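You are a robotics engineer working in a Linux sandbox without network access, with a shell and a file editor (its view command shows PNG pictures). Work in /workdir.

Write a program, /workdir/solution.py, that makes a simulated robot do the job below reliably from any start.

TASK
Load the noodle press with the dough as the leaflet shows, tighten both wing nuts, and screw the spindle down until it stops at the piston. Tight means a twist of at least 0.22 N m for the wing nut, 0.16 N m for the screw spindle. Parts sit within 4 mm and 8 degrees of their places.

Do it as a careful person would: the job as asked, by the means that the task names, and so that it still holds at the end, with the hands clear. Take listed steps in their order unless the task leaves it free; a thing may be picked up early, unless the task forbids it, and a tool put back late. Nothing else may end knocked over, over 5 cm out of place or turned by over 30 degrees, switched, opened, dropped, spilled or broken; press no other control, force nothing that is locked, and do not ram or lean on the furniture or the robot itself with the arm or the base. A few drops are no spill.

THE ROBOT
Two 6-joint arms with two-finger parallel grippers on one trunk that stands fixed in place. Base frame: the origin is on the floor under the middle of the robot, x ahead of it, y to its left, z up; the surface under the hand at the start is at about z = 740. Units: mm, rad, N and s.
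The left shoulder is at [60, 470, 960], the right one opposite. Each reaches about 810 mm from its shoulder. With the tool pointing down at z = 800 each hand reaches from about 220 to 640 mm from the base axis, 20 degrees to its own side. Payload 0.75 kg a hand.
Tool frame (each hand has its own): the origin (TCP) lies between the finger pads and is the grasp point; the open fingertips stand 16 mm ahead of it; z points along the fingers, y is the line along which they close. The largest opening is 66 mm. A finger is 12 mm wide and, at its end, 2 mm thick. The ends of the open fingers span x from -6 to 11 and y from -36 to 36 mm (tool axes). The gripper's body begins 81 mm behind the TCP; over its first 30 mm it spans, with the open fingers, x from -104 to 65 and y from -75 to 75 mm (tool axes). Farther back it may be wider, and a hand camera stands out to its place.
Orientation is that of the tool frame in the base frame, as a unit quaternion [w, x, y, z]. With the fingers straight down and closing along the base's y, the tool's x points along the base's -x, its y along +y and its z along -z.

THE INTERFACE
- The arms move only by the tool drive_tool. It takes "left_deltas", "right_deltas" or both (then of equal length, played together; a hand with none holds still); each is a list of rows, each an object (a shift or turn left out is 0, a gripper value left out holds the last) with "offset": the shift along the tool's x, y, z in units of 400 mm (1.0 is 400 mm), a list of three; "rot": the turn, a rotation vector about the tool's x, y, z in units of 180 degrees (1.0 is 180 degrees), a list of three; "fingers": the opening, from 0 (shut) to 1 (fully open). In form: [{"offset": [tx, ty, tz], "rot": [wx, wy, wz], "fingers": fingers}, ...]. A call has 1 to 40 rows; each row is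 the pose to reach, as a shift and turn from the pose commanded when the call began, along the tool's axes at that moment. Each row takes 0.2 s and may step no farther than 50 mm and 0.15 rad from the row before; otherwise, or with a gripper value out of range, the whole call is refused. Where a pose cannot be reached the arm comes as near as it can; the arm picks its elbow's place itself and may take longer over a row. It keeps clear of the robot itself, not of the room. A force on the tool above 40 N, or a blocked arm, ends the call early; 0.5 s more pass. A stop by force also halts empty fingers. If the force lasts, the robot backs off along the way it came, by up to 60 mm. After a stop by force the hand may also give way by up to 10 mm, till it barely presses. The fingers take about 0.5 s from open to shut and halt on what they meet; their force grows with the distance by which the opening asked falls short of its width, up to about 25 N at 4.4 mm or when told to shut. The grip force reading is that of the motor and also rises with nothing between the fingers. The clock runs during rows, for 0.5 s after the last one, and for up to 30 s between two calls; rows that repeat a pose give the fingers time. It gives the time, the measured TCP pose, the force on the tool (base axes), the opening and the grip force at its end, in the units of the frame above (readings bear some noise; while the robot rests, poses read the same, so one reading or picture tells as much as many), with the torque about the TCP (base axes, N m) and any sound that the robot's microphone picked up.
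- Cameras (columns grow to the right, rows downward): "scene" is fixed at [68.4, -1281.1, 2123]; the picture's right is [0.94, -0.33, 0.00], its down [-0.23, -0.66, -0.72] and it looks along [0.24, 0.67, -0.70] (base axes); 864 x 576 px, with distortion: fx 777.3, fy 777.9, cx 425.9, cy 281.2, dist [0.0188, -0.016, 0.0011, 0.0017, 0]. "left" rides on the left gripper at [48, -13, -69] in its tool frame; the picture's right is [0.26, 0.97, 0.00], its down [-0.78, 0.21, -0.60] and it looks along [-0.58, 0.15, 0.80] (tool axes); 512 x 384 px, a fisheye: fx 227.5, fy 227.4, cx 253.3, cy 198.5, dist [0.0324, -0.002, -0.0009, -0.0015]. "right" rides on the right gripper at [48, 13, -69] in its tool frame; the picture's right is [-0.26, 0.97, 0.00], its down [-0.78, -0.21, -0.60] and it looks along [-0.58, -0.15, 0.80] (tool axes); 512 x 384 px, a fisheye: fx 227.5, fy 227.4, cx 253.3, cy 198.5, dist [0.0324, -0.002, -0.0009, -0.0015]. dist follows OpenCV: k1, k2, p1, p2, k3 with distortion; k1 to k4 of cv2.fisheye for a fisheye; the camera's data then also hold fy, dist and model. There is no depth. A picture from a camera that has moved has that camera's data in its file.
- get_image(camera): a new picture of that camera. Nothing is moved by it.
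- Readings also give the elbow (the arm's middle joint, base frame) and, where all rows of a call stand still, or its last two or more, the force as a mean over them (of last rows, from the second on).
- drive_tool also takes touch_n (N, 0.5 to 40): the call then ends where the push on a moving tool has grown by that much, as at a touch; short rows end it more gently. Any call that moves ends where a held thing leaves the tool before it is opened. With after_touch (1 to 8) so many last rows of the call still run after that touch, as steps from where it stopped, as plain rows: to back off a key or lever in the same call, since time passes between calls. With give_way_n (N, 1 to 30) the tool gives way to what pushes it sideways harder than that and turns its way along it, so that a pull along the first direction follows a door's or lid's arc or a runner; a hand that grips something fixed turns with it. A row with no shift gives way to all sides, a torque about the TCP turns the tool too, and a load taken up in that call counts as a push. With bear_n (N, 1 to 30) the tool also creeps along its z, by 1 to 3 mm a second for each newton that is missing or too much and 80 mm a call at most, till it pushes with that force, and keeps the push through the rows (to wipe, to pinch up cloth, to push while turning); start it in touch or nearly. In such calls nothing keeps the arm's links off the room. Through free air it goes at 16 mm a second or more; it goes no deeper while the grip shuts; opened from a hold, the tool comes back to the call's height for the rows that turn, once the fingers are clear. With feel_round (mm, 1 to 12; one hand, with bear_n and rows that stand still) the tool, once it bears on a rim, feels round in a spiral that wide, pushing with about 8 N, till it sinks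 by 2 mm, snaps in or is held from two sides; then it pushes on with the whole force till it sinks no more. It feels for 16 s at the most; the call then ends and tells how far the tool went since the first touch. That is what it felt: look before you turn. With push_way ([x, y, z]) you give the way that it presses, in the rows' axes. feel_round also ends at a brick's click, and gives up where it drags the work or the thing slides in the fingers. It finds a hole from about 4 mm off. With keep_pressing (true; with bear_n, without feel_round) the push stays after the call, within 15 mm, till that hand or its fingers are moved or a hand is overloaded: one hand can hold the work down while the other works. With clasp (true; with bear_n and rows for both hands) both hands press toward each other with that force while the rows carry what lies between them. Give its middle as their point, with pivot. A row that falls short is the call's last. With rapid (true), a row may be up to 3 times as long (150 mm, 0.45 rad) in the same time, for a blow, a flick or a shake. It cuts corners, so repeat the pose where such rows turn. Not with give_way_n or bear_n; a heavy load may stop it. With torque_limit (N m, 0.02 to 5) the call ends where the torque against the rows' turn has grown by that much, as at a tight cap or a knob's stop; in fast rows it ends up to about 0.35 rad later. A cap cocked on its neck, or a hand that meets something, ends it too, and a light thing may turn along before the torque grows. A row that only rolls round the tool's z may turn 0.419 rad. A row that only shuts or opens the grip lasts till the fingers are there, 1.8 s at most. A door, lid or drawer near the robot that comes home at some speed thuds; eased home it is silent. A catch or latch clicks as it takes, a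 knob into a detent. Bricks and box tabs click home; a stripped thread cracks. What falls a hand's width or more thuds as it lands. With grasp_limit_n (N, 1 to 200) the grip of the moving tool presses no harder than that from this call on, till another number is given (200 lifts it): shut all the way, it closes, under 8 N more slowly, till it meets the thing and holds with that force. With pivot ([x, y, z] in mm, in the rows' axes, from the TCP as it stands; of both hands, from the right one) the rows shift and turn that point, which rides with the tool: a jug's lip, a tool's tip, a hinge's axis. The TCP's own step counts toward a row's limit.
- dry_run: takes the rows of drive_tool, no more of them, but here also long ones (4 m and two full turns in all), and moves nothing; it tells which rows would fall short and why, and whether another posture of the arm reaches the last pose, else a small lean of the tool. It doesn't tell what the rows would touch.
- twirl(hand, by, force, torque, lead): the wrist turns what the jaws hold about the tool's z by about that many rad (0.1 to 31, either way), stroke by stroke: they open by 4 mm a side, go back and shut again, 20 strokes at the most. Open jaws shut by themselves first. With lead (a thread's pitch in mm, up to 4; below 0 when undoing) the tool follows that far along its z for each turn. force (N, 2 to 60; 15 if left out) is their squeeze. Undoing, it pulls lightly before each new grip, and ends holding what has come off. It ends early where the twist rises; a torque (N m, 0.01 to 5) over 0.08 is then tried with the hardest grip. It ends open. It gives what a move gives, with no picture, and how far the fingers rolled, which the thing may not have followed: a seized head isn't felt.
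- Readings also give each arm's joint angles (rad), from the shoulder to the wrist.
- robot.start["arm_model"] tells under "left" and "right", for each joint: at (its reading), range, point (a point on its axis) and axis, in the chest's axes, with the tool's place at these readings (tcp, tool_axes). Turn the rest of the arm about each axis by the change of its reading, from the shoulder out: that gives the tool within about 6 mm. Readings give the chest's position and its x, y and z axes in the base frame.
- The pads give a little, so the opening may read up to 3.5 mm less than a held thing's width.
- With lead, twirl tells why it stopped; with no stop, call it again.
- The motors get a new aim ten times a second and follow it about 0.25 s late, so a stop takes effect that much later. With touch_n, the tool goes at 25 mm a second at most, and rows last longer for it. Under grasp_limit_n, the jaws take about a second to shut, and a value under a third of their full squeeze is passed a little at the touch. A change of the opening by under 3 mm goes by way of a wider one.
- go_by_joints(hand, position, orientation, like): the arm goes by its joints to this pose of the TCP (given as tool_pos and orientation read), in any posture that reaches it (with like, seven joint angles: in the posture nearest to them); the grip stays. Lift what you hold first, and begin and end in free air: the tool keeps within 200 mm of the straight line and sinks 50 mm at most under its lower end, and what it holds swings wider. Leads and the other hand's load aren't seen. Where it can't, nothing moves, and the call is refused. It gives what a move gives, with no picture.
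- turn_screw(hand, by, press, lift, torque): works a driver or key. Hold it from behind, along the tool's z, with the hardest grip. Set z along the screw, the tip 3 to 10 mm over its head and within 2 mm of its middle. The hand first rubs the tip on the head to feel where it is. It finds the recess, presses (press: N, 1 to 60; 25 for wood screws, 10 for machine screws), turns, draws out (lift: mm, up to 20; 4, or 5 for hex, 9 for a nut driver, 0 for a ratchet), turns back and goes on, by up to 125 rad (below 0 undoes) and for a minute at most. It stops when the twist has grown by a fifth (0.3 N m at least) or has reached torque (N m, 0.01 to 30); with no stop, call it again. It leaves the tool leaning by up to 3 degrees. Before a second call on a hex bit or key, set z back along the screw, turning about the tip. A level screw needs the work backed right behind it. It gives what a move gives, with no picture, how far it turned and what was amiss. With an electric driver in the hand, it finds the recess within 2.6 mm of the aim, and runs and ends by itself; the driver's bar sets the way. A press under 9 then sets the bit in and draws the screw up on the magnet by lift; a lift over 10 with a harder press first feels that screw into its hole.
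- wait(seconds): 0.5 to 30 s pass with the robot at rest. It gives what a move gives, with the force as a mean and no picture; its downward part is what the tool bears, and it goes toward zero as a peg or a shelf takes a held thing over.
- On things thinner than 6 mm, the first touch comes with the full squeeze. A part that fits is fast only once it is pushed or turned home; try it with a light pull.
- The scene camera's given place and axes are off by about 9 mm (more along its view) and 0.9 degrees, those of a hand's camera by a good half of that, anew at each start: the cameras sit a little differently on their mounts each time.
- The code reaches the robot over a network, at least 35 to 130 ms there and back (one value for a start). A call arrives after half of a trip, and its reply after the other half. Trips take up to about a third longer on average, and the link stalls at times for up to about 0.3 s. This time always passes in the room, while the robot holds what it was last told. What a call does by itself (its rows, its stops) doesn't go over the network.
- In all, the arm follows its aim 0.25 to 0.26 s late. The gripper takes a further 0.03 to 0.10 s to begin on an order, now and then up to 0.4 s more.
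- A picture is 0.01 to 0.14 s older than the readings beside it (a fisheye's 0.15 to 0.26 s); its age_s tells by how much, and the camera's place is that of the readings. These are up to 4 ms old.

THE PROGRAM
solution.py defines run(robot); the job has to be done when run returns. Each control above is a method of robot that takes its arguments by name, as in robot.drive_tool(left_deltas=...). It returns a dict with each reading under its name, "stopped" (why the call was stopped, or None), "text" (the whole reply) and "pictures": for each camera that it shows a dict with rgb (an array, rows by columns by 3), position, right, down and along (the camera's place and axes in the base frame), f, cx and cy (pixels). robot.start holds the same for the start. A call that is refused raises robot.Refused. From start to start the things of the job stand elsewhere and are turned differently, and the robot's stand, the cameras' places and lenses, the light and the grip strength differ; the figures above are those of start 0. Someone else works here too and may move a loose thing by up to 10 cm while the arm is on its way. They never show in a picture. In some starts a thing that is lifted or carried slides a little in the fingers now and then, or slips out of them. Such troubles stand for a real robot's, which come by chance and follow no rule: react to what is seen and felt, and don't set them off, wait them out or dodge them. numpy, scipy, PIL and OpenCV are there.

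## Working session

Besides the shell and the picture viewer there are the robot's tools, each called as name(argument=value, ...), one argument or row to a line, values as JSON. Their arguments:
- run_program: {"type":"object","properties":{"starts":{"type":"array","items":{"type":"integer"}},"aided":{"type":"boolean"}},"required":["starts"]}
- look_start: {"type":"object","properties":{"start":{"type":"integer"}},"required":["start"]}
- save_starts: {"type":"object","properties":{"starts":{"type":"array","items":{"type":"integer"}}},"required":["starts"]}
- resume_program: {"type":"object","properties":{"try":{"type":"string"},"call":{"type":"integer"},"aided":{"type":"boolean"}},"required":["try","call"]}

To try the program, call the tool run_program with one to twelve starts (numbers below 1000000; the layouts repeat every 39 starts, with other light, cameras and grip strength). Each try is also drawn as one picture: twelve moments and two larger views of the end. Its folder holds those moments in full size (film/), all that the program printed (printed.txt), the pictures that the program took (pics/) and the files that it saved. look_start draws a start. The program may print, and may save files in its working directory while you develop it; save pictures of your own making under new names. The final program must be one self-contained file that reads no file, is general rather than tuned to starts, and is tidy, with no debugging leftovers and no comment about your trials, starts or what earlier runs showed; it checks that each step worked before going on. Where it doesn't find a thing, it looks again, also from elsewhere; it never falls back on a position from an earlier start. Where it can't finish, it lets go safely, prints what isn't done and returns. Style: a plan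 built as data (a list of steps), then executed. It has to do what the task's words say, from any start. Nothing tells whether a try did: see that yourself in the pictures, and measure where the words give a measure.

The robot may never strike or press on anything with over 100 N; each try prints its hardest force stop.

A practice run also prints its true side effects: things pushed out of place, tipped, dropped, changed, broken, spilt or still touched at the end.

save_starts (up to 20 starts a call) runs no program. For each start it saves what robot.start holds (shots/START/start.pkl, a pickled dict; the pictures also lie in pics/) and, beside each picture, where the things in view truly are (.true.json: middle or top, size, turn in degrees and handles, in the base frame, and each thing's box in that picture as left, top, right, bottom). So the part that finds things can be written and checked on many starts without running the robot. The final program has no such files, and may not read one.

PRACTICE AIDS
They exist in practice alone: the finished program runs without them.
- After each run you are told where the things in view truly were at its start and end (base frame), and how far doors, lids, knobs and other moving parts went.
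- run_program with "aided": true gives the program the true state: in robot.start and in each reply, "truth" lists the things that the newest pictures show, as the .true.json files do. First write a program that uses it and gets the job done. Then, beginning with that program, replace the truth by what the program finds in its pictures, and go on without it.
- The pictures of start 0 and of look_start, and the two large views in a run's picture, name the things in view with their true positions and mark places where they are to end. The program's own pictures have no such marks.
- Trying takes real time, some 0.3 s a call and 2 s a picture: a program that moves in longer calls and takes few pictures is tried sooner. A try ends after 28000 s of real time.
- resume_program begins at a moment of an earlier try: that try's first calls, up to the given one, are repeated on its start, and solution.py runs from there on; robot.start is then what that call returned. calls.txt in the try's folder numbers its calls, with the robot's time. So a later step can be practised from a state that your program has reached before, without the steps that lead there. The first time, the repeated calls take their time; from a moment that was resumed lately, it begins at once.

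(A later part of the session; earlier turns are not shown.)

```bash
cd /workdir && cat job.py
```

```text
from geo import *
from kin import *
from est import *
from parts import *
from arm import *
from find import *
from world import *
from plan import *


# ---------------------------------------------------------------- the job

# Places of the left hand for a look over the table (x, y, z, yaw, lean); the right hand mirrors them.
SURVEY = ((330, 330, 1050, 0, 0), (540, 330, 1045, 0, 0.25), (470, 130, 1045, 1.05, 0.2),
          (430, 170, 1045, -0.17, 0.2), (340, 120, 1050, -0.26, 0), (430, 90, 1050, -1.48, 0.1))
TO_FIND = ('barrel', 'dough', 'disc', 'spindle', 'block', 'bar', 'piston', 'saucer', 'leaflet', 'nut 1', 'nut 2')
MOST_LEAD = np.array([8, 8, 0, 0, 0, 0.14])
OFFSETS = lattice((shift_of(X), 4, 33), (shift_of(Y), 4, 33))[:, :3]

Thread = namedtuple('Thread', 'pitch tips leeway opening lift end twist')
THREADS = {'nut': Thread(1.25, 200.0, 2.3, 52, 0, 195, 0.37), 'spindle': Thread(1.75, 254, 4.0, 44, 33, 177, 0.28)}
STROKE_END, WRIST_END = 1.1, 2.9


def other(hand):
    return 'left' if hand == 'right' else 'right'


def rest_pose(hand):
    return pointing((330, 380 * SIDE[hand], 1050), 0)


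class Job:
    def __init__(self, robot):
        self.told = {hand: inverse(read_pose(robot.start, hand)) @ Picture(robot.start['pictures'][hand]).told for hand in SIDE}
        self.estimate = Estimate(self.told)
        self.body, self.world = Body(robot, self.estimate), World(self.estimate)
        self.resting, self.tight, self.home = set(), set(), None

    # ------------------------------------------------------------ moving

    def room(self):
        return Room(self.world.obstacles())

    def route(self, hand, end):
        world, body = self.world, self.body
        load = carry(world.hold, SKINS[kind_of(world.held)]) if world.hand == hand else None
        body.arms[hand].trim[:] = 0
        if body.arms[hand].adrift:
            body.anchor(hand)
        self.resting.discard(hand)
        body.follow({hand: plan_route(self.room(), hand, body.aimed(hand), end, body.width(hand), load) + [end]})

    def rest(self, hand):
        if hand not in self.resting:
            self.route(hand, rest_pose(hand))
            self.resting.add(hand)

    def travel(self, hand, end):
        self.rest(other(hand))
        self.route(hand, end)

    def open(self, hand, opening=OPEN):
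        if abs(self.body.width(hand) - opening) > 2:
            self.body.grip([hand], opening)

    def rise(self, hand, height=RISE):
        self.body.line(hand, lifted(self.body.aimed(hand), height), 9.0)

    # ------------------------------------------------------------ looking

    def find_cameras(self):
        """See where each hand's camera sits, from the fingers wide open and half shut."""
        body = self.body
        body.grip(SIDE, 32)
        narrow = {hand: body.look(hand) for hand in SIDE}
        body.grip(SIDE, OPEN)
        for hand in SIDE:
            wide = body.look(hand) if self.resting else body.first_views[hand]
            tool, share = find_mount([wide, narrow[hand]], inverse(self.told[hand]))
            if share < SURE:
                self.clear()
                raise Trouble('the fingers of the %s hand are not to be made out' % hand)
            self.estimate.set_mount(hand, inverse(tool))

    def views_from(self, hand, poses):
        views = []
        for pose in poses:
            self.travel(hand, pose)
            self.open(hand)
            views.append(self.body.look(hand))
        return views

    def overview(self, shift=(0, 0, 0)):
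        return [view for hand, side in SIDE.items() for view in self.views_from(hand, [
            pointing(np.array([x, side * y, z]) + shift, side * yaw, lean, bearing(hand, (x, side * y)))
            for x, y, z, yaw, lean in SURVEY])]

    def find_stand(self, views):
        world, count = self.world, len(SURVEY)
        if not any(world.find('stand', [views[k]], views) for k in (count - 1, -1, 3, count + 3)):
            raise Trouble('the stand is not to be seen')
        for view in world.best_views(views, 'stand')[:9]:
            world.sight(view, 'stand')

    def survey(self):
        """Look over the table, learn the arms' errors from the stand, and find all the things."""
        world = self.world
        self.clear()
        views = self.overview((-30, 0, 20) if world.slots else (0, 0, 0))
        self.find_stand(views)
        self.home = world.slots['stand']
        world.edge = table_edge(world.sights(views, 'stand'), world.at('stand')[0, 3] - 70)
        for name in TO_FIND:
            world.find(name, views)
        for name in SEATS:
            self.locate(name)

    def locate(self, name):
        """Look for a thing that is missing: first round where it was last seen, then all over the table."""
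        world = self.world
        if name in world.things():
            return
        if name in world.last_seen and name != 'stand':
            place = np.r_[world.last_seen[name][:2, 3], TABLE]
            hand = min(SIDE, key=lambda hand: np.linalg.norm(place - shoulder(hand)))
            if world.find(name, self.views_from(hand, viewpoints(self.room(), hand, place, 220.0, 0.42))):
                return
        views = self.overview((-20, 0, 30))
        if name == 'stand':
            self.find_stand(views)
        elif not world.find(name, views):
            raise Trouble('the %s is not to be seen' % name)

    def confirm(self, view, name, shift):
        """Take in where a thing on the table is now; it is lost if it isn't near its last place."""
        world, pose = self.world, self.world.at(name)
        for doubt in (shift, 3 * shift):
            world.expect_at(name, pose, doubt, doubt / (100 if name == 'stand' else 40))
            if world.sight(view, name) > SURE:
                return
        world.lose(name)

    def check_hold(self, view):
        if not self.world.sight_held(view):
            raise Trouble('the %s is not to be made out in the fingers' % self.world.held)

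    def line_up(self, hand):
        view = self.body.look(hand)
        if self.world.hand == hand:
            self.check_hold(view)
        if self.world.shown(view, 'stand') > 60:
            self.confirm(view, 'stand', 1.5)
        return view

    def vantage(self, hand, pose):
        """A pose over the press; or one beside it, if from there the fingers and their load hide less of the stand."""
        def shown(option):
            return world.shown(self.body.imagine(hand, option), 'stand')

        world, room = self.world, self.room()
        if shown(pose) > 85:
            return pose
        ways = [k * way for way in (pose[:3, 1], np.cross(pose[:3, 1], Z)) for k in (-45, 45)]
        return max([pose] + [option for option in (nudge(pose, shift_of(way + 15 * Z)) for way in ways)
                             if room.merit(hand, [option], self.body.width(hand)) > 7
                             and room.round(carry(option @ world.hold, SKINS[kind_of(world.held)])) > 12], key=shown)

    # ------------------------------------------------------------ taking and placing

    def take(self, name, plan):
        """Take a part up from where it lies."""
        world, body, hand, grip = self.world, self.body, plan.hand, plan.grip
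        if hand is None:
            world.lose(name, 'lies where no hand can take hold of it')
        pose = world.at(name) @ plan.turn
        world.riders.pop(name, None)
        world.expect_at(name, pose, 1, 0.001)

        def target():
            return off_table(world.at(name) @ plan.grasp, grip.floor)

        self.travel(hand, lifted(target(), RISE))
        self.open(hand, grip.opening)
        self.confirm(body.look(hand), name, 3.5)
        body.settle(hand, target(), 2.5, 2.0, RISE - 5)
        self.confirm(body.look(hand), name, 1.5)
        miss = gap(body.tool(hand), target())
        if math.hypot(*miss[:2]) > 2.2 or abs(miss[2]) > 1.8:
            body.settle(hand, target(), 1.8, 1.5)
        hold = squared(inverse(body.tool(hand)) @ world.at(name), grip)
        body.grip([hand], 0, grip.force)
        if not grip.width - 5 < body.width(hand) < grip.width + 3:
            body.grip([hand], grip.opening)
            world.lose(name)
        hold[1, 3] -= carry(hold, Z * (grip.tips + 5))[1]
        world.take_hold(hand, name, grip, hold)
        self.rise(hand)
        self.check_hold(body.look(hand))

    def fetch(self, name):
        """Take a part so that it can be fitted. If no hand can, move the stand, or stand the part up on a better place."""
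        world = self.world
        self.locate(name)
        plan = plan_carry(world.things(), name)
        at_hand = bool(plan.hand or plan_carry(world.things(), name, to_seat=False).hand)
        if not at_hand or (name == 'disc' and plan.merit < 0):
            if corners := plan_way_aside(world.things(), world.riders, world.edge, name, at_hand):
                self.slide(corners)
                plan = plan_carry(world.things(), name)
        if plan.hand is None or (kind_of(name) == 'nut' and plan.grip.crosswise):
            self.take(name, plan_carry(world.things(), name, to_seat=False))
            self.set_down()
            plan = plan_carry(world.things(), name)
        self.take(name, plan)

    def let_go(self):
        """Open the fingers and draw them off; gives the hand and where the part was let go."""
        world, body, hand, grip = self.world, self.body, self.world.hand, self.world.grip
        pose = body.tool(hand) @ world.hold
        body.grip([hand], grip.release)
        if body.width(hand) < (grip.width + grip.release) / 2:
            body.grip([hand], 0, grip.force)
            raise Trouble('the fingers have no room to open')
        world.hand = world.held = None
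        return hand, pose

    def set_down(self, keep_off=None):
        """Stand the held part on the table: well aside of some points, or else where it can be taken to be fitted.

        Where the hold doesn't allow that, it is let go on the table aslant, to rock upright or to lie there.
        """
        world, hand, name, things = self.world, self.world.hand, self.world.held, self.world.things()
        for slant in (0, 0.3, -0.3, 0.8, -0.8, 1.57, -1.57):
            if places := list(itertools.islice(free_places(world.obstacles(), name, hand, world.hold, slant, world.edge,
                                                           200 if keep_off is None else 400, keep_off), 25)):
                break
        else:
            raise Trouble('there is no free place for the ' + name)
        place, tool = next((entry for entry in places if keep_off is None and SEATS[name].on in things
                            and plan_carry({**things, name: entry[0]}, name, 2.0).hand), places[0])
        pose = tool @ world.hold
        self.travel(hand, lifted(tool, RISE))
        world.sight_held(self.body.look(hand))
        self.body.settle(hand, lifted(pose, -1) @ inverse(world.hold), 6.0, 2.5, RISE - 5)
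        self.let_go()
        world.expect_at(name, place, 2, 0.05)
        self.rise(hand)
        self.confirm(self.body.look(hand), name, 2.5)

    def insert(self, name):
        """Bring the held part over its seat and lower it in; where it stands on the rim, lift it and try beside."""
        world, body, hand, seat = self.world, self.body, self.world.hand, SEATS[name]
        planned = world.hold
        merit, yaw = plan_put(self.room(), world.things(), name, hand, world.grip, planned)
        if merit < -2:
            raise Trouble('the %s is held so that it cannot be fitted' % name)

        def part(height, aside=0 * Z):
            slip = 0 if name == 'bar' else yaw_of(inverse(planned) @ world.hold)
            return nudge(seat_pose(world.things(), name, height, yaw + slip), shift_of(aside))

        def tool(height, aside=0 * Z):
            return part(height, aside) @ inverse(world.hold)

        over = tool(seat.entry + 25)
        lookout = self.vantage(hand, over)
        self.travel(hand, lookout)
        self.line_up(hand)
        if lookout is not over:
            self.travel(hand, tool(seat.entry + 25))
        above, bias, spread = max(seat.entry, seat.release) + 9, np.zeros(3), np.linalg.norm(OFFSETS, axis=1)
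        chance = np.exp(-(spread / 0.8) ** 2 / 2) + 0.04 * np.exp(-(spread / 2.5) ** 2 / 2)
        for count in range(18):
            if count % 3 == 0:
                body.alight(hand, tool(above))
                body.learn(hand, 0.5 if count == 0 else 0.2)
                self.line_up(hand)
            if seat.release > seat.entry:
                body.settle(hand, tool(seat.release), 0.7, 1.3)
                return
            aim = OFFSETS[cv2.GaussianBlur(chance.reshape(33, 33), (0, 0), 2.5).argmax()]
            body.alight(hand, tool(seat.entry - 6.5, aim + bias), 15.0)
            reached = gap(body.tool(hand) @ world.hold, part(seat.entry))[:3]
            if reached[2] < -2.5:
                self.check_hold(body.look(hand))
                pose = body.tool(hand) @ world.hold
                if gap(pose, part(seat.entry))[2] < -2.5 and tilt_of(pose) < 0.1:
                    body.line(hand, tool(seat.release, aim + bias), 5.0)
                    return
            chance *= 1 - 0.85 * (np.linalg.norm(OFFSETS - reached * [1, 1, 0], axis=1) < seat.play)
            bias += 0.4 * (aim - reached) * [1, 1, 0]
            body.line(hand, lifted(body.aimed(hand), 15.0))
        raise Trouble('the %s does not go in' % name)

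    def on_seat(self, name, height, like):
        """A part's pose in the stand's frame when it is at that height on its seat, turned as in a given pose."""
        back = inverse(self.world.at('stand'))
        return back @ seat_pose(self.world.things(), name, height, yaw_of(back @ like))

    def sits(self, name, view, height):
        """Whether a view shows a part on its seat at about that height."""
        world, seat = self.world, SEATS[name]
        spin = 0.001 if name in ROUND else 0.005 if name == 'bar' else 0.08
        if not world.sight_rider(view, name, spin):
            return False
        pose, want = world.riders[name], self.on_seat(name, height, world.at(name))
        miss = gap(pose, want)
        if math.hypot(*miss[:2]) > seat.play + 2 or abs(miss[2]) > 3.5 or tilt_of(pose) > (0.25 if seat.rest > 185 else 0.1):
            return False
        if seat.rest < 185:
            world.riders[name] = nudge(want, shift_of(np.clip(miss[:3], -seat.play, seat.play) * [1, 1, 0]))
        return True

    def check_seat(self, name, height):
        """See that a part sits on its seat: from where the last hand is, else from other sides."""
        world, expected = self.world, self.world.riders[name]
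        hand = 'right' if 'left' in self.resting else 'left'
        for pose in [None] + viewpoints(self.room(), hand, world.at(name)[:3, 3], 110.0, 0.2):
            if pose is not None:
                self.travel(hand, pose)
                self.open(hand)
            world.riders[name] = expected
            if self.sits(name, self.line_up(hand), height):
                return
        if world.riders[name] is expected:
            world.lose(name)
        raise Misplaced('the %s does not sit right' % name)

    def load(self, name):
        """Bring a part to its seat on the press."""
        world, seat = self.world, SEATS[name]
        self.locate('stand')
        if name in world.riders:
            with contextlib.suppress(Misplaced):
                return self.check_seat(name, seat.rest)
        if world.held != name:
            self.fetch(name)
        self.insert(name)
        hand, pose = self.let_go()
        world.riders[name] = self.on_seat(name, seat.rest, pose)
        self.rise(hand)
        self.check_seat(name, seat.rest)

    # ------------------------------------------------------------ sliding the press

    def slide(self, corners):
        """Take the stand by both posts and slide it along a way, bearing most of its weight."""
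        world, body = self.world, self.body
        grasps = plan_holds(world.things(), world.riders, corners)
        if grasps is None:
            raise Trouble('there is no room to take hold of the stand')
        for hand in SIDE:
            self.rest(hand)
            self.open(hand, POST_OPENING)
        for hand in SIDE:
            self.route(hand, world.at('stand') @ grasps[hand] @ frame(-Z * BACK_OFF))
            self.line_up(hand)
            body.line(hand, world.at('stand') @ grasps[hand], 9.0)
        corners = [world.at('stand'), *corners[1:]]
        body.grip(SIDE, 0)
        posts = {hand: carry(inverse(body.tool(hand)) @ corners[0], (0, side * STUD_SPACING, 135)) for hand, side in SIDE.items()}

        def felt():
            left, right = (carry(body.tool(hand), posts[hand]) for hand in SIDE)
            return upright(*(left + right)[:2] / 2, TABLE, math.atan2(right[0] - left[0], left[1] - right[1]))

        def pull(poses):
            body.follow({hand: [pose @ grasps[hand] for pose in poses + poses[-1:]] for hand in SIDE})

        try:
            if not all(9 < body.width(hand) < 17 for hand in SIDE):
                raise Trouble('the fingers have missed a post')
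            borne, lead = [lifted(pose, 6) for pose in corners], np.zeros(6)
            pull(slide_path(corners[:1] + borne[:1], 3.0) + slide_path(borne))
            for _ in range(4):
                miss = gap(felt(), corners[-1])
                if (math.hypot(*miss[:2]) < 2.5 and abs(miss[5]) < 0.035) or max(map(body.force, SIDE)) > 19:
                    break
                lead = np.clip(lead - np.clip(0.8 * miss, -MOST_LEAD / 2, MOST_LEAD / 2), -MOST_LEAD, MOST_LEAD)
                pull([nudge(borne[-1], lead)] * 2)
            pull([lifted(nudge(corners[-1], lead * height / 6), height) for height in (4, 2, 0)])
        finally:
            world.expect_at('stand', felt(), 3, 0.04)
            body.grip(SIDE, POST_OPENING)
            body.follow({hand: between(body.aimed(hand), body.aimed(hand) @ frame(-Z * BACK_OFF), 5) for hand in SIDE})
        for hand in SIDE:
            self.confirm(body.look(hand), 'stand', 3.0)

    def draw_near(self):
        """Slide the press to where the right hand can stand upright over the screws."""
        world = self.world
        self.locate('stand')
        if in_screwing_reach(world.at('stand'), 4.0):
            return
        corners, blockers = plan_work_spot(world.things(), world.riders, world.edge)
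        if corners is None:
            raise Trouble('there is no free place for the press within reach')
        for name in blockers:
            if world.held != name:
                self.locate(name)
                self.take(name, plan_carry(world.things(), name, hands=['right'], to_seat=False))
            self.set_down(swept(corners))
        self.slide(corners)
        if not in_screwing_reach(world.at('stand'), 4.0):
            raise Trouble('the press is not yet within reach')

    def push_home(self):
        """Slide the press back to where it stood."""
        world = self.world
        self.locate('stand')
        for slack in (4, 6, 15):
            home, things = self.estimate.pose(self.home), world.things()
            miss = gap(things['stand'], home)
            if math.hypot(*miss[:2]) < slack and abs(miss[5]) < slack / 60:
                return
            others = [name for name in world.slots if name != 'stand']
            self.slide(min(ways_between(things['stand'], home), key=lambda corners: len(in_the_way(things, others, corners))))

    # ------------------------------------------------------------ screwing

    def wrist(self):
        return read_joints(self.body.reply, 'right')[5]

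    def twist(self):
        return self.body.reply['right_wrist_torque'][2]

    def tighten(self, thread, idle):
        """Turn on in small steps with the hardest grip; gives whether the twist has become enough."""
        body = self.body
        body.grip(['right'], 0)
        while self.wrist() < WRIST_END:
            short = idle + thread.twist - self.twist()
            if short < 0:
                body.roll('right', -0.02)
                return True
            body.roll('right', float(np.clip(short / 2, 0.03, 0.12)))
        return False

    def screw_grasp(self, name, leaning=False):
        """The right hand's pose on the hub of a part, upright on its thread or leaning as seen, to begin a stroke."""
        part, tips = self.world.at(name), TABLE + THREADS[kind_of(name)].tips
        x, y, _ = carry(part, Z * (tips + 8 - part[2, 3])) if leaning else seat_pose(self.world.things(), name, 0, 0)[:3, 3]
        poses = [upright(x, y, tips, yaw_of(part) + half) @ pinch(0, 0, 0, pad=0.5) for half in (0, math.pi)]
        best_start = STROKE_END - 0.75 * math.pi + self.estimate.offsets('right')[5]
        return min(poses, key=lambda pose: abs(joints_for('right', pose)[5] - best_start))

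    def stroke(self, name, idles):
        """Grip a part's hub and turn it to the end of a stroke, or till it is tight; gives whether it is."""
        world, body, thread, first = self.world, self.body, THREADS[kind_of(name)], len(idles) == 1
        grasp = self.screw_grasp(name, first)
        miss = gap(body.tool('right'), grasp)
        if math.hypot(*miss[:2]) > 1.7 or abs(miss[2]) > thread.leeway or abs(miss[5]) > 0.25:
            body.settle('right', grasp, 1.2, 0.7 * thread.leeway, max(miss[2] - 4, 10))
        body.grip(['right'], 0, 15)
        if not 13 < body.width('right') < 22:
            raise Trouble('the fingers have missed the ' + name)
        if np.linalg.norm(gap(grasp, self.screw_grasp(name))[:2]) > 1.5:
            body.line('right', self.screw_grasp(name))
        start, before, tight = self.wrist(), world.at(name), False
        if body.roll('right', STROKE_END - start, torque_limit=0.12):
            tight = self.tighten(thread, np.median(idles))
        else:
            idles.append(self.twist())
        turned = self.wrist() - start
        height = before[2, 3] - TABLE - thread.pitch * turned / (2 * math.pi)
        world.riders[name] = self.on_seat(name, height, nudge(before, spin_of(-turned * Z)))
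        body.grip(['right'], thread.opening)
        return tight

    def screw(self, name):
        """Turn a part down its thread in half turns until it is tight."""
        world, body, hand, thread, idles = self.world, self.body, 'right', THREADS[kind_of(name)], [0.1]
        self.locate('stand')
        if name not in world.riders:
            self.load(name)
        elif name in self.tight:
            with contextlib.suppress(Misplaced):
                return self.check_seat(name, thread.end)
        self.travel(hand, lifted(self.screw_grasp(name), 35))
        self.open(hand, thread.opening)
        for count in range(26):
            if (count == 0 or count % 3 == 1) and not world.sight_rider(self.line_up(hand), name, 0.08):
                world.lose(name)
            if self.stroke(name, idles):
                self.tight.add(name)
                self.rise(hand)
                return self.check_seat(name, thread.end)
            if thread.lift or gap(body.tool(hand), self.screw_grasp(name))[2] < -thread.leeway:
                self.rise(hand, max(thread.lift, 10))
            body.roll(hand, joints_for(hand, self.screw_grasp(name))[5] - joints_for(hand, body.aimed(hand))[5])
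        raise Trouble('the %s does not become tight' % name)

    # ------------------------------------------------------------ ending and mending

    def clear(self):
        for hand in SIDE:
            self.rest(hand)

    def recover(self, trouble):
        """Take the hands off the work after a step has gone wrong, and note what has been let fall."""
        world, body = self.world, self.body
        if world.held and (isinstance(trouble, Slipped) or body.width(world.hand) < world.grip.width - 7):
            name, pose = world.held, body.tool(world.hand) @ world.hold
            world.last_seen[name], world.hand, world.held = upright(*pose[:2, 3], TABLE, yaw_of(pose)), None, None
            with contextlib.suppress(KeyError, Misplaced):
                seated = self.on_seat(name, SEATS[name].rest, pose)
                if np.linalg.norm(gap(world.at('stand') @ seated, pose)[:2]) < 10:
                    world.riders[name] = seated
        for hand in SIDE.keys() - self.resting:
            if world.hand != hand and (body.reply[hand + '_finger_force'] > 5 or body.width(hand) < 25):
                body.grip([hand], min(max(body.width(hand) + 12, 34), OPEN))
            if body.aimed(hand)[2, 3] < 1010:
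                self.rise(hand, 25.0)

    def attempt(self, action, *arguments):
        """Do a step, with several tries; gives the last trouble if it can't be done."""
        trouble = None
        for count in range(7):
            try:
                if trouble:
                    self.recover(trouble)
                    if self.world.held and count > 1:
                        self.set_down()
                action(self, *arguments)
                return None
            except Exception as new:
                trouble = new
        return trouble

    def give_up(self):
        if self.world.held:
            self.set_down()
        self.clear()


PLAN = [
    ('find where the cameras sit on the hands', Job.find_cameras),
    ('find the press and its parts', Job.survey),
    ('lay the disc in the ring', Job.load, 'disc'),
    ('stand the barrel on the disc', Job.load, 'barrel'),
    ('put the dough into the barrel', Job.load, 'dough'),
    ('set the piston on the dough', Job.load, 'piston'),
    ('slide the press within reach for screwing', Job.draw_near),
    ('lay the bridge bar on the posts', Job.load, 'bar'),
    ('set the first wing nut on its stud', Job.load, 'nut 1'),
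    ('tighten the first wing nut', Job.screw, 'nut 1'),
    ('set the second wing nut on its stud', Job.load, 'nut 2'),
    ('tighten the second wing nut', Job.screw, 'nut 2'),
    ('set the spindle into the bar', Job.load, 'spindle'),
    ('screw the spindle down to the piston', Job.screw, 'spindle'),
    ('slide the press back to its place', Job.push_home),
    ('take the hands clear', Job.clear),
]


def run(robot):
    job = Job(robot)
    for number, (words, *step) in enumerate(PLAN):
        trouble = job.attempt(*step)
        if trouble:
            job.attempt(Job.give_up)
            print('Could not %s: %s.' % (words, trouble))
            print('Not done: %s.' % '; '.join(words for words, *_ in PLAN[number:]))
            return
    print('The press is loaded, and the wing nuts and the spindle are tight.')
```

```bash
cd /workdir && cat world.py
```

```text
from geo import *
from kin import *
from est import *
from parts import *
from find import *
from arm import *


# ---------------------------------------------------------------- what is known to be where

SURE, SURE_OF_DOUGH = 0.4, 0.28
HOLD_DOUBTS = ((0.4, 0.25, 0.4, 0.003, 0.004, 0.004), (0.5, 0.25, 3, 0.008, 0.03, 0.04), (2.5, 0.4, 3, 0.03, 0.06, 0.05))
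DISC_DOUBTS = ((0.4, 0.25, 0.4, 0.003, 0.004, 0.004), (0.3, 0.25, 2, 0.06, 0.06, 0.004), (1.2, 0.4, 3, 0.08, 0.1, 0.004))


class World:
    """The things found so far: those on the table, those that ride on the stand, and the one in a hand."""

    def __init__(self, estimate):
        self.estimate, self.slots, self.riders, self.last_seen, self.edge = estimate, {}, {}, {}, GRID_X[0]
        self.fallen, self.hand, self.held, self.grip, self.hold, self.first_hold = set(), None, None, None, None, None

    def at(self, name):
        if name in self.riders:
            return self.at('stand') @ self.riders[name]
        if name not in self.slots:
            raise Misplaced('the %s is missing' % name)
        return self.estimate.pose(self.slots[name])

    def things(self):
        return {name: self.at(name) for name in (*self.slots, *(self.riders if 'stand' in self.slots else ()))}

    def forget(self, name):
        self.slots.pop(name, None)
        self.riders.pop(name, None)
        self.fallen.discard(name)

    def lose(self, name, why='is not where it was'):
        """Note that a thing has to be looked for anew; till it is found, the hands still keep clear of where it was."""
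        self.last_seen.update(self.things())
        self.forget(name)
        raise Misplaced('the %s %s' % (name, why))

    def obstacles(self):
        return {name: pose for name, pose in {**self.last_seen, **self.things()}.items() if name != self.held}

    def expect_at(self, name, pose, shift, spin):
        """Take a thing to rest within about shift and spin of this pose, whatever was seen of it before."""
        lift, tilt = (min(shift / 2, 1.0), min(spin, 0.04)) if name in self.fallen else (0.3, 0.002)
        spin = 0.001 if name in ROUND and name not in self.fallen else spin
        self.slots[name] = self.estimate.add(pose, np.array([shift, shift, lift, tilt, tilt, spin]), self.slots.get(name))

    def scene(self, view, *skip):
        """The fingers and the known things, in a view's camera frame."""
        back, mount = inverse(self.estimate.camera(view)), inverse(self.estimate.mount(view.hand))
        scene = [(SHAPES[kind_of(name)], back @ pose) for name, pose in self.things().items() if name not in skip]
        if self.hand == view.hand and self.held not in skip:
            scene.append((SHAPES[kind_of(self.held)], mount @ self.hold))
        return scene + [(fingers_shape(view.width), mount)]

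    def model(self, view, name):
        """The solids by which a thing is known, and the rest of the scene; the bar under both nuts counts with the stand."""
        if name == 'stand' and {'bar', 'nut 1', 'nut 2'} <= self.riders.keys():
            return SHAPES[name] + [Placed(solid, self.riders['bar']) for solid in SHAPES['bar']], self.scene(view, name, 'bar')
        return (IN_SHADE if name in self.fallen else SHAPES)[kind_of(name)], self.scene(view, name)

    def sight(self, view, name, least=SURE):
        """Look for a thing on the table near where it is expected, take in what is seen, and give how well it fits."""
        (pose, spread), (solids, others) = self.estimate.expect(view, self.slots[name]), self.model(view, name)
        seen, share, information = hunt(view.picture, solids, pose, spread, others)
        if share > least:
            self.estimate.note(view, self.slots[name], seen, information)
        return share

    def find_on(self, view, name, carrier, pose, pivot, doubts):
        """A thing's pose on its carrier, or None, and whether it has moved: a wider doubt has to fit clearly better.

        The carrier's pose is in the camera's frame; the doubts are along the thing's own axes, and about the pivot.
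        """
        guess, scene = carrier @ pose, self.scene(view, name)
        spread = block_diag(guess[:3, :3], guess[:3, :3])
        spread[:3, 3:] = np.cross(guess[:3, :3].T, guess[:3, 3] - carry(carrier, pivot)).T
        best, least, moved = None, SURE_OF_DOUGH if name == 'dough' else SURE, False
        for count, doubt in enumerate(doubts):
            seen, share, _ = hunt(view.picture, IN_SHADE[kind_of(name)], guess, spread * doubt, scene)
            if share > least:
                best, moved = inverse(carrier) @ seen, count > 0
            least = max(least + 0.03 * (best is not None), share + 0.065 + 0.03 * count)
            if least > 0.87:
                break
        return best, moved

    def take_hold(self, hand, name, grip, hold):
        self.forget(name)
        self.hand, self.held, self.grip, self.hold, self.first_hold = hand, name, grip, hold, hold

    def sight_held(self, view):
        tool, doubts = inverse(self.estimate.mount(view.hand)), np.array(DISC_DOUBTS if self.held == 'disc' else HOLD_DOUBTS)
        doubts = doubts[:, [1, 0, 2, 4, 3, 5]] if self.grip.crosswise else doubts
        hold, moved = self.find_on(view, self.held, tool, self.first_hold, (4, 0, 8), doubts)
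        if hold is not None:
            self.hold, self.first_hold = hold, hold if moved else self.first_hold
        return hold is not None

    def sight_rider(self, view, name, spin):
        doubts = [(0.25, 0.25, 0.5, 0.004, 0.004, spin), (0.7, 0.7, 1.5, 0.025, 0.025, 2 * spin), (2, 2, 4, 0.06, 0.06, 4 * spin)]
        stand, pose = inverse(self.estimate.camera(view)) @ self.at('stand'), self.riders[name]
        pose, _ = self.find_on(view, name, stand, pose, pose[:3, 3], doubts)
        if pose is not None:
            self.riders[name] = pose
        return pose is not None

    def yellowness(self, view, name):
        """How yellow a view is where it should show a thing; None if it shows too little of it."""
        picture, pose = view.picture, inverse(self.estimate.camera(view)) @ self.at(name)
        pixels = picture.pixels(carry(pose, SKINS[kind_of(name)] * [0.7, 0.7, 1]))
        pixels = pixels[picture.inside(pixels)]
        own, others = (cast(scene, np.zeros(3), picture.rays(pixels))[0]
                       for scene in ([(SHAPES[kind_of(name)], pose)], self.scene(view, name)))
        colours = picture.sample(pixels[own < others])
        return np.median(colours @ YELLOW / (colours @ GREY + 8)) if len(colours) > 10 else None

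    def shown(self, view, name):
        """How many points of a thing's outline a view should show."""
        solids, others = self.model(view, name)
        return len(Edges(view.picture, solids, inverse(self.estimate.camera(view)) @ self.at(name), others).points)

    def best_views(self, views, name):
        """The views in the order of how much of a thing's outline they should show, and how large."""
        return sorted(views, key=lambda view: -self.shown(view, name) / np.linalg.norm(
            gap(self.estimate.camera(view), self.at(name))[:3]))

    def sights(self, views, *skip):
        """What the views show beside the known things; before those to skip, other stuffs than their own count too."""
        sights = []
        for view in views:
            camera, clear = self.estimate.camera(view), unhidden(view.picture, self.scene(view, *skip))
            like = likeness(view.picture, camera, clear)
            like[WOOD] *= unhidden(view.picture, self.scene(view))
            sights.append((view.picture, camera, clear, like))
        return sights

    def free_cells(self, kind):
        """The cells of the grid where a thing of this kind may be: on the table, near enough, and not in another."""
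        near = np.min([np.linalg.norm(GRID - shoulder(hand) * [1, 1, 0], axis=-1) for hand in SIDE], axis=0)
        free = (GRID[..., 0] > self.edge + 8) & (np.abs(GRID[..., 1]) < 660) & (near < (950 if kind == 'leaflet' else 790))
        for name, pose in self.things().items():
            if kind_of(name) in ('barrel', 'dough', 'piston', 'nut'):
                free &= np.linalg.norm(GRID[..., :2] - pose[:2, 3], axis=-1) > 36
        return free

    def guesses(self, name, views):
        """Poses that the views suggest for a thing, each with its score and how unusual a rest it is; the likeliest first.

        A part that is lost may also lie on the table, or lean on other things near its last place.
        """
        kind, last = kind_of(name), self.last_seen.get(name)
        layer, free = layers_in(self.sights(views, *['block'] * (kind in ('disc', 'spindle')))), self.free_cells(kind)

        def likeliest(rests, cells, lifts, count):
            found = [guess for rest, period in rests for guess in likely_poses(layer, kind, rest, period, cells, count, lifts)]
            return sorted(found, key=lambda guess: (0 if last is None else np.linalg.norm(gap(guess[0], last)[:2]) / 2000) - guess[1])

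        yield from ((pose, score, 0) for pose, score in likeliest(RESTS[kind], free, [0], 16)[:16])
        if last is not None and name == 'stand':
            yield last, 0.3, 0
        if last is None or kind not in FALLEN:
            return
        for pose, score in likeliest(FALLEN[kind], free, [0], 4)[:16]:
            yield self.refined(name, pose, (6, 6, 0.3, 0.01, 0.01, 0.15), views), score, 1
        layer = layers_in(self.sights(views, 'block', 'saucer', *['stand'] * (kind not in ('nut', 'spindle'))))
        top = 200 if np.linalg.norm(gap(self.obstacles()['stand'], last)[:2]) < 110 else 40
        near = np.linalg.norm(GRID[..., :2] - last[:2, 3], axis=-1) < 110
        for pose, score in likeliest(any_rests(kind), near, np.arange(0, top, LAYER), 3)[:24]:
            yield self.refined(name, pose, (6, 6, 6, 0.1, 0.1, 0.1), views), score, 2

    def refined(self, name, pose, doubt, views):
        self.expect_at(name, pose, 3, 0.08)
        shots = [(view.picture, self.estimate.camera(view), IN_SHADE[kind_of(name)], self.scene(view, name))
                 for view in self.best_views(views, name)[:4]]
        for _ in range(2):
            pose, _ = fit_all(shots, pose, np.array(doubt), pose)
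        return pose

    def find(self, name, views, checks=None):
        """Search for a thing in some views and prove it in the checks; gives whether it was found."""
        checks, lost = checks or views, name in self.last_seen

        def suppose(pose, unusual):
            self.fallen |= {name} if unusual else set()
            self.expect_at(name, pose, *((0.7, 0.015) if unusual else (10 if name == 'leaflet' else 3, 0.08)))
            return self.best_views(checks, name)[:5 if lost else 3]

        self.forget(name)
        best, found = SURE + 0.15, None
        for pose, score, unusual in self.guesses(name, views):
            share = np.mean([self.sight(view, name, 1) * min(self.shown(view, name) / 50, 1) for view in suppose(pose, unusual)])
            merit = share + (0.15 - 0.04 * unusual + 0.1 * score if lost else 0.5 * score)
            self.forget(name)
            if merit > best and share > SURE * lost:
                best, found = merit, (pose, unusual)
            if share > (0.85 if lost else 0.7):
                break
        for view in suppose(*found)[:3] if found else ():
            self.sight(view, name)
        return bool(found)
```

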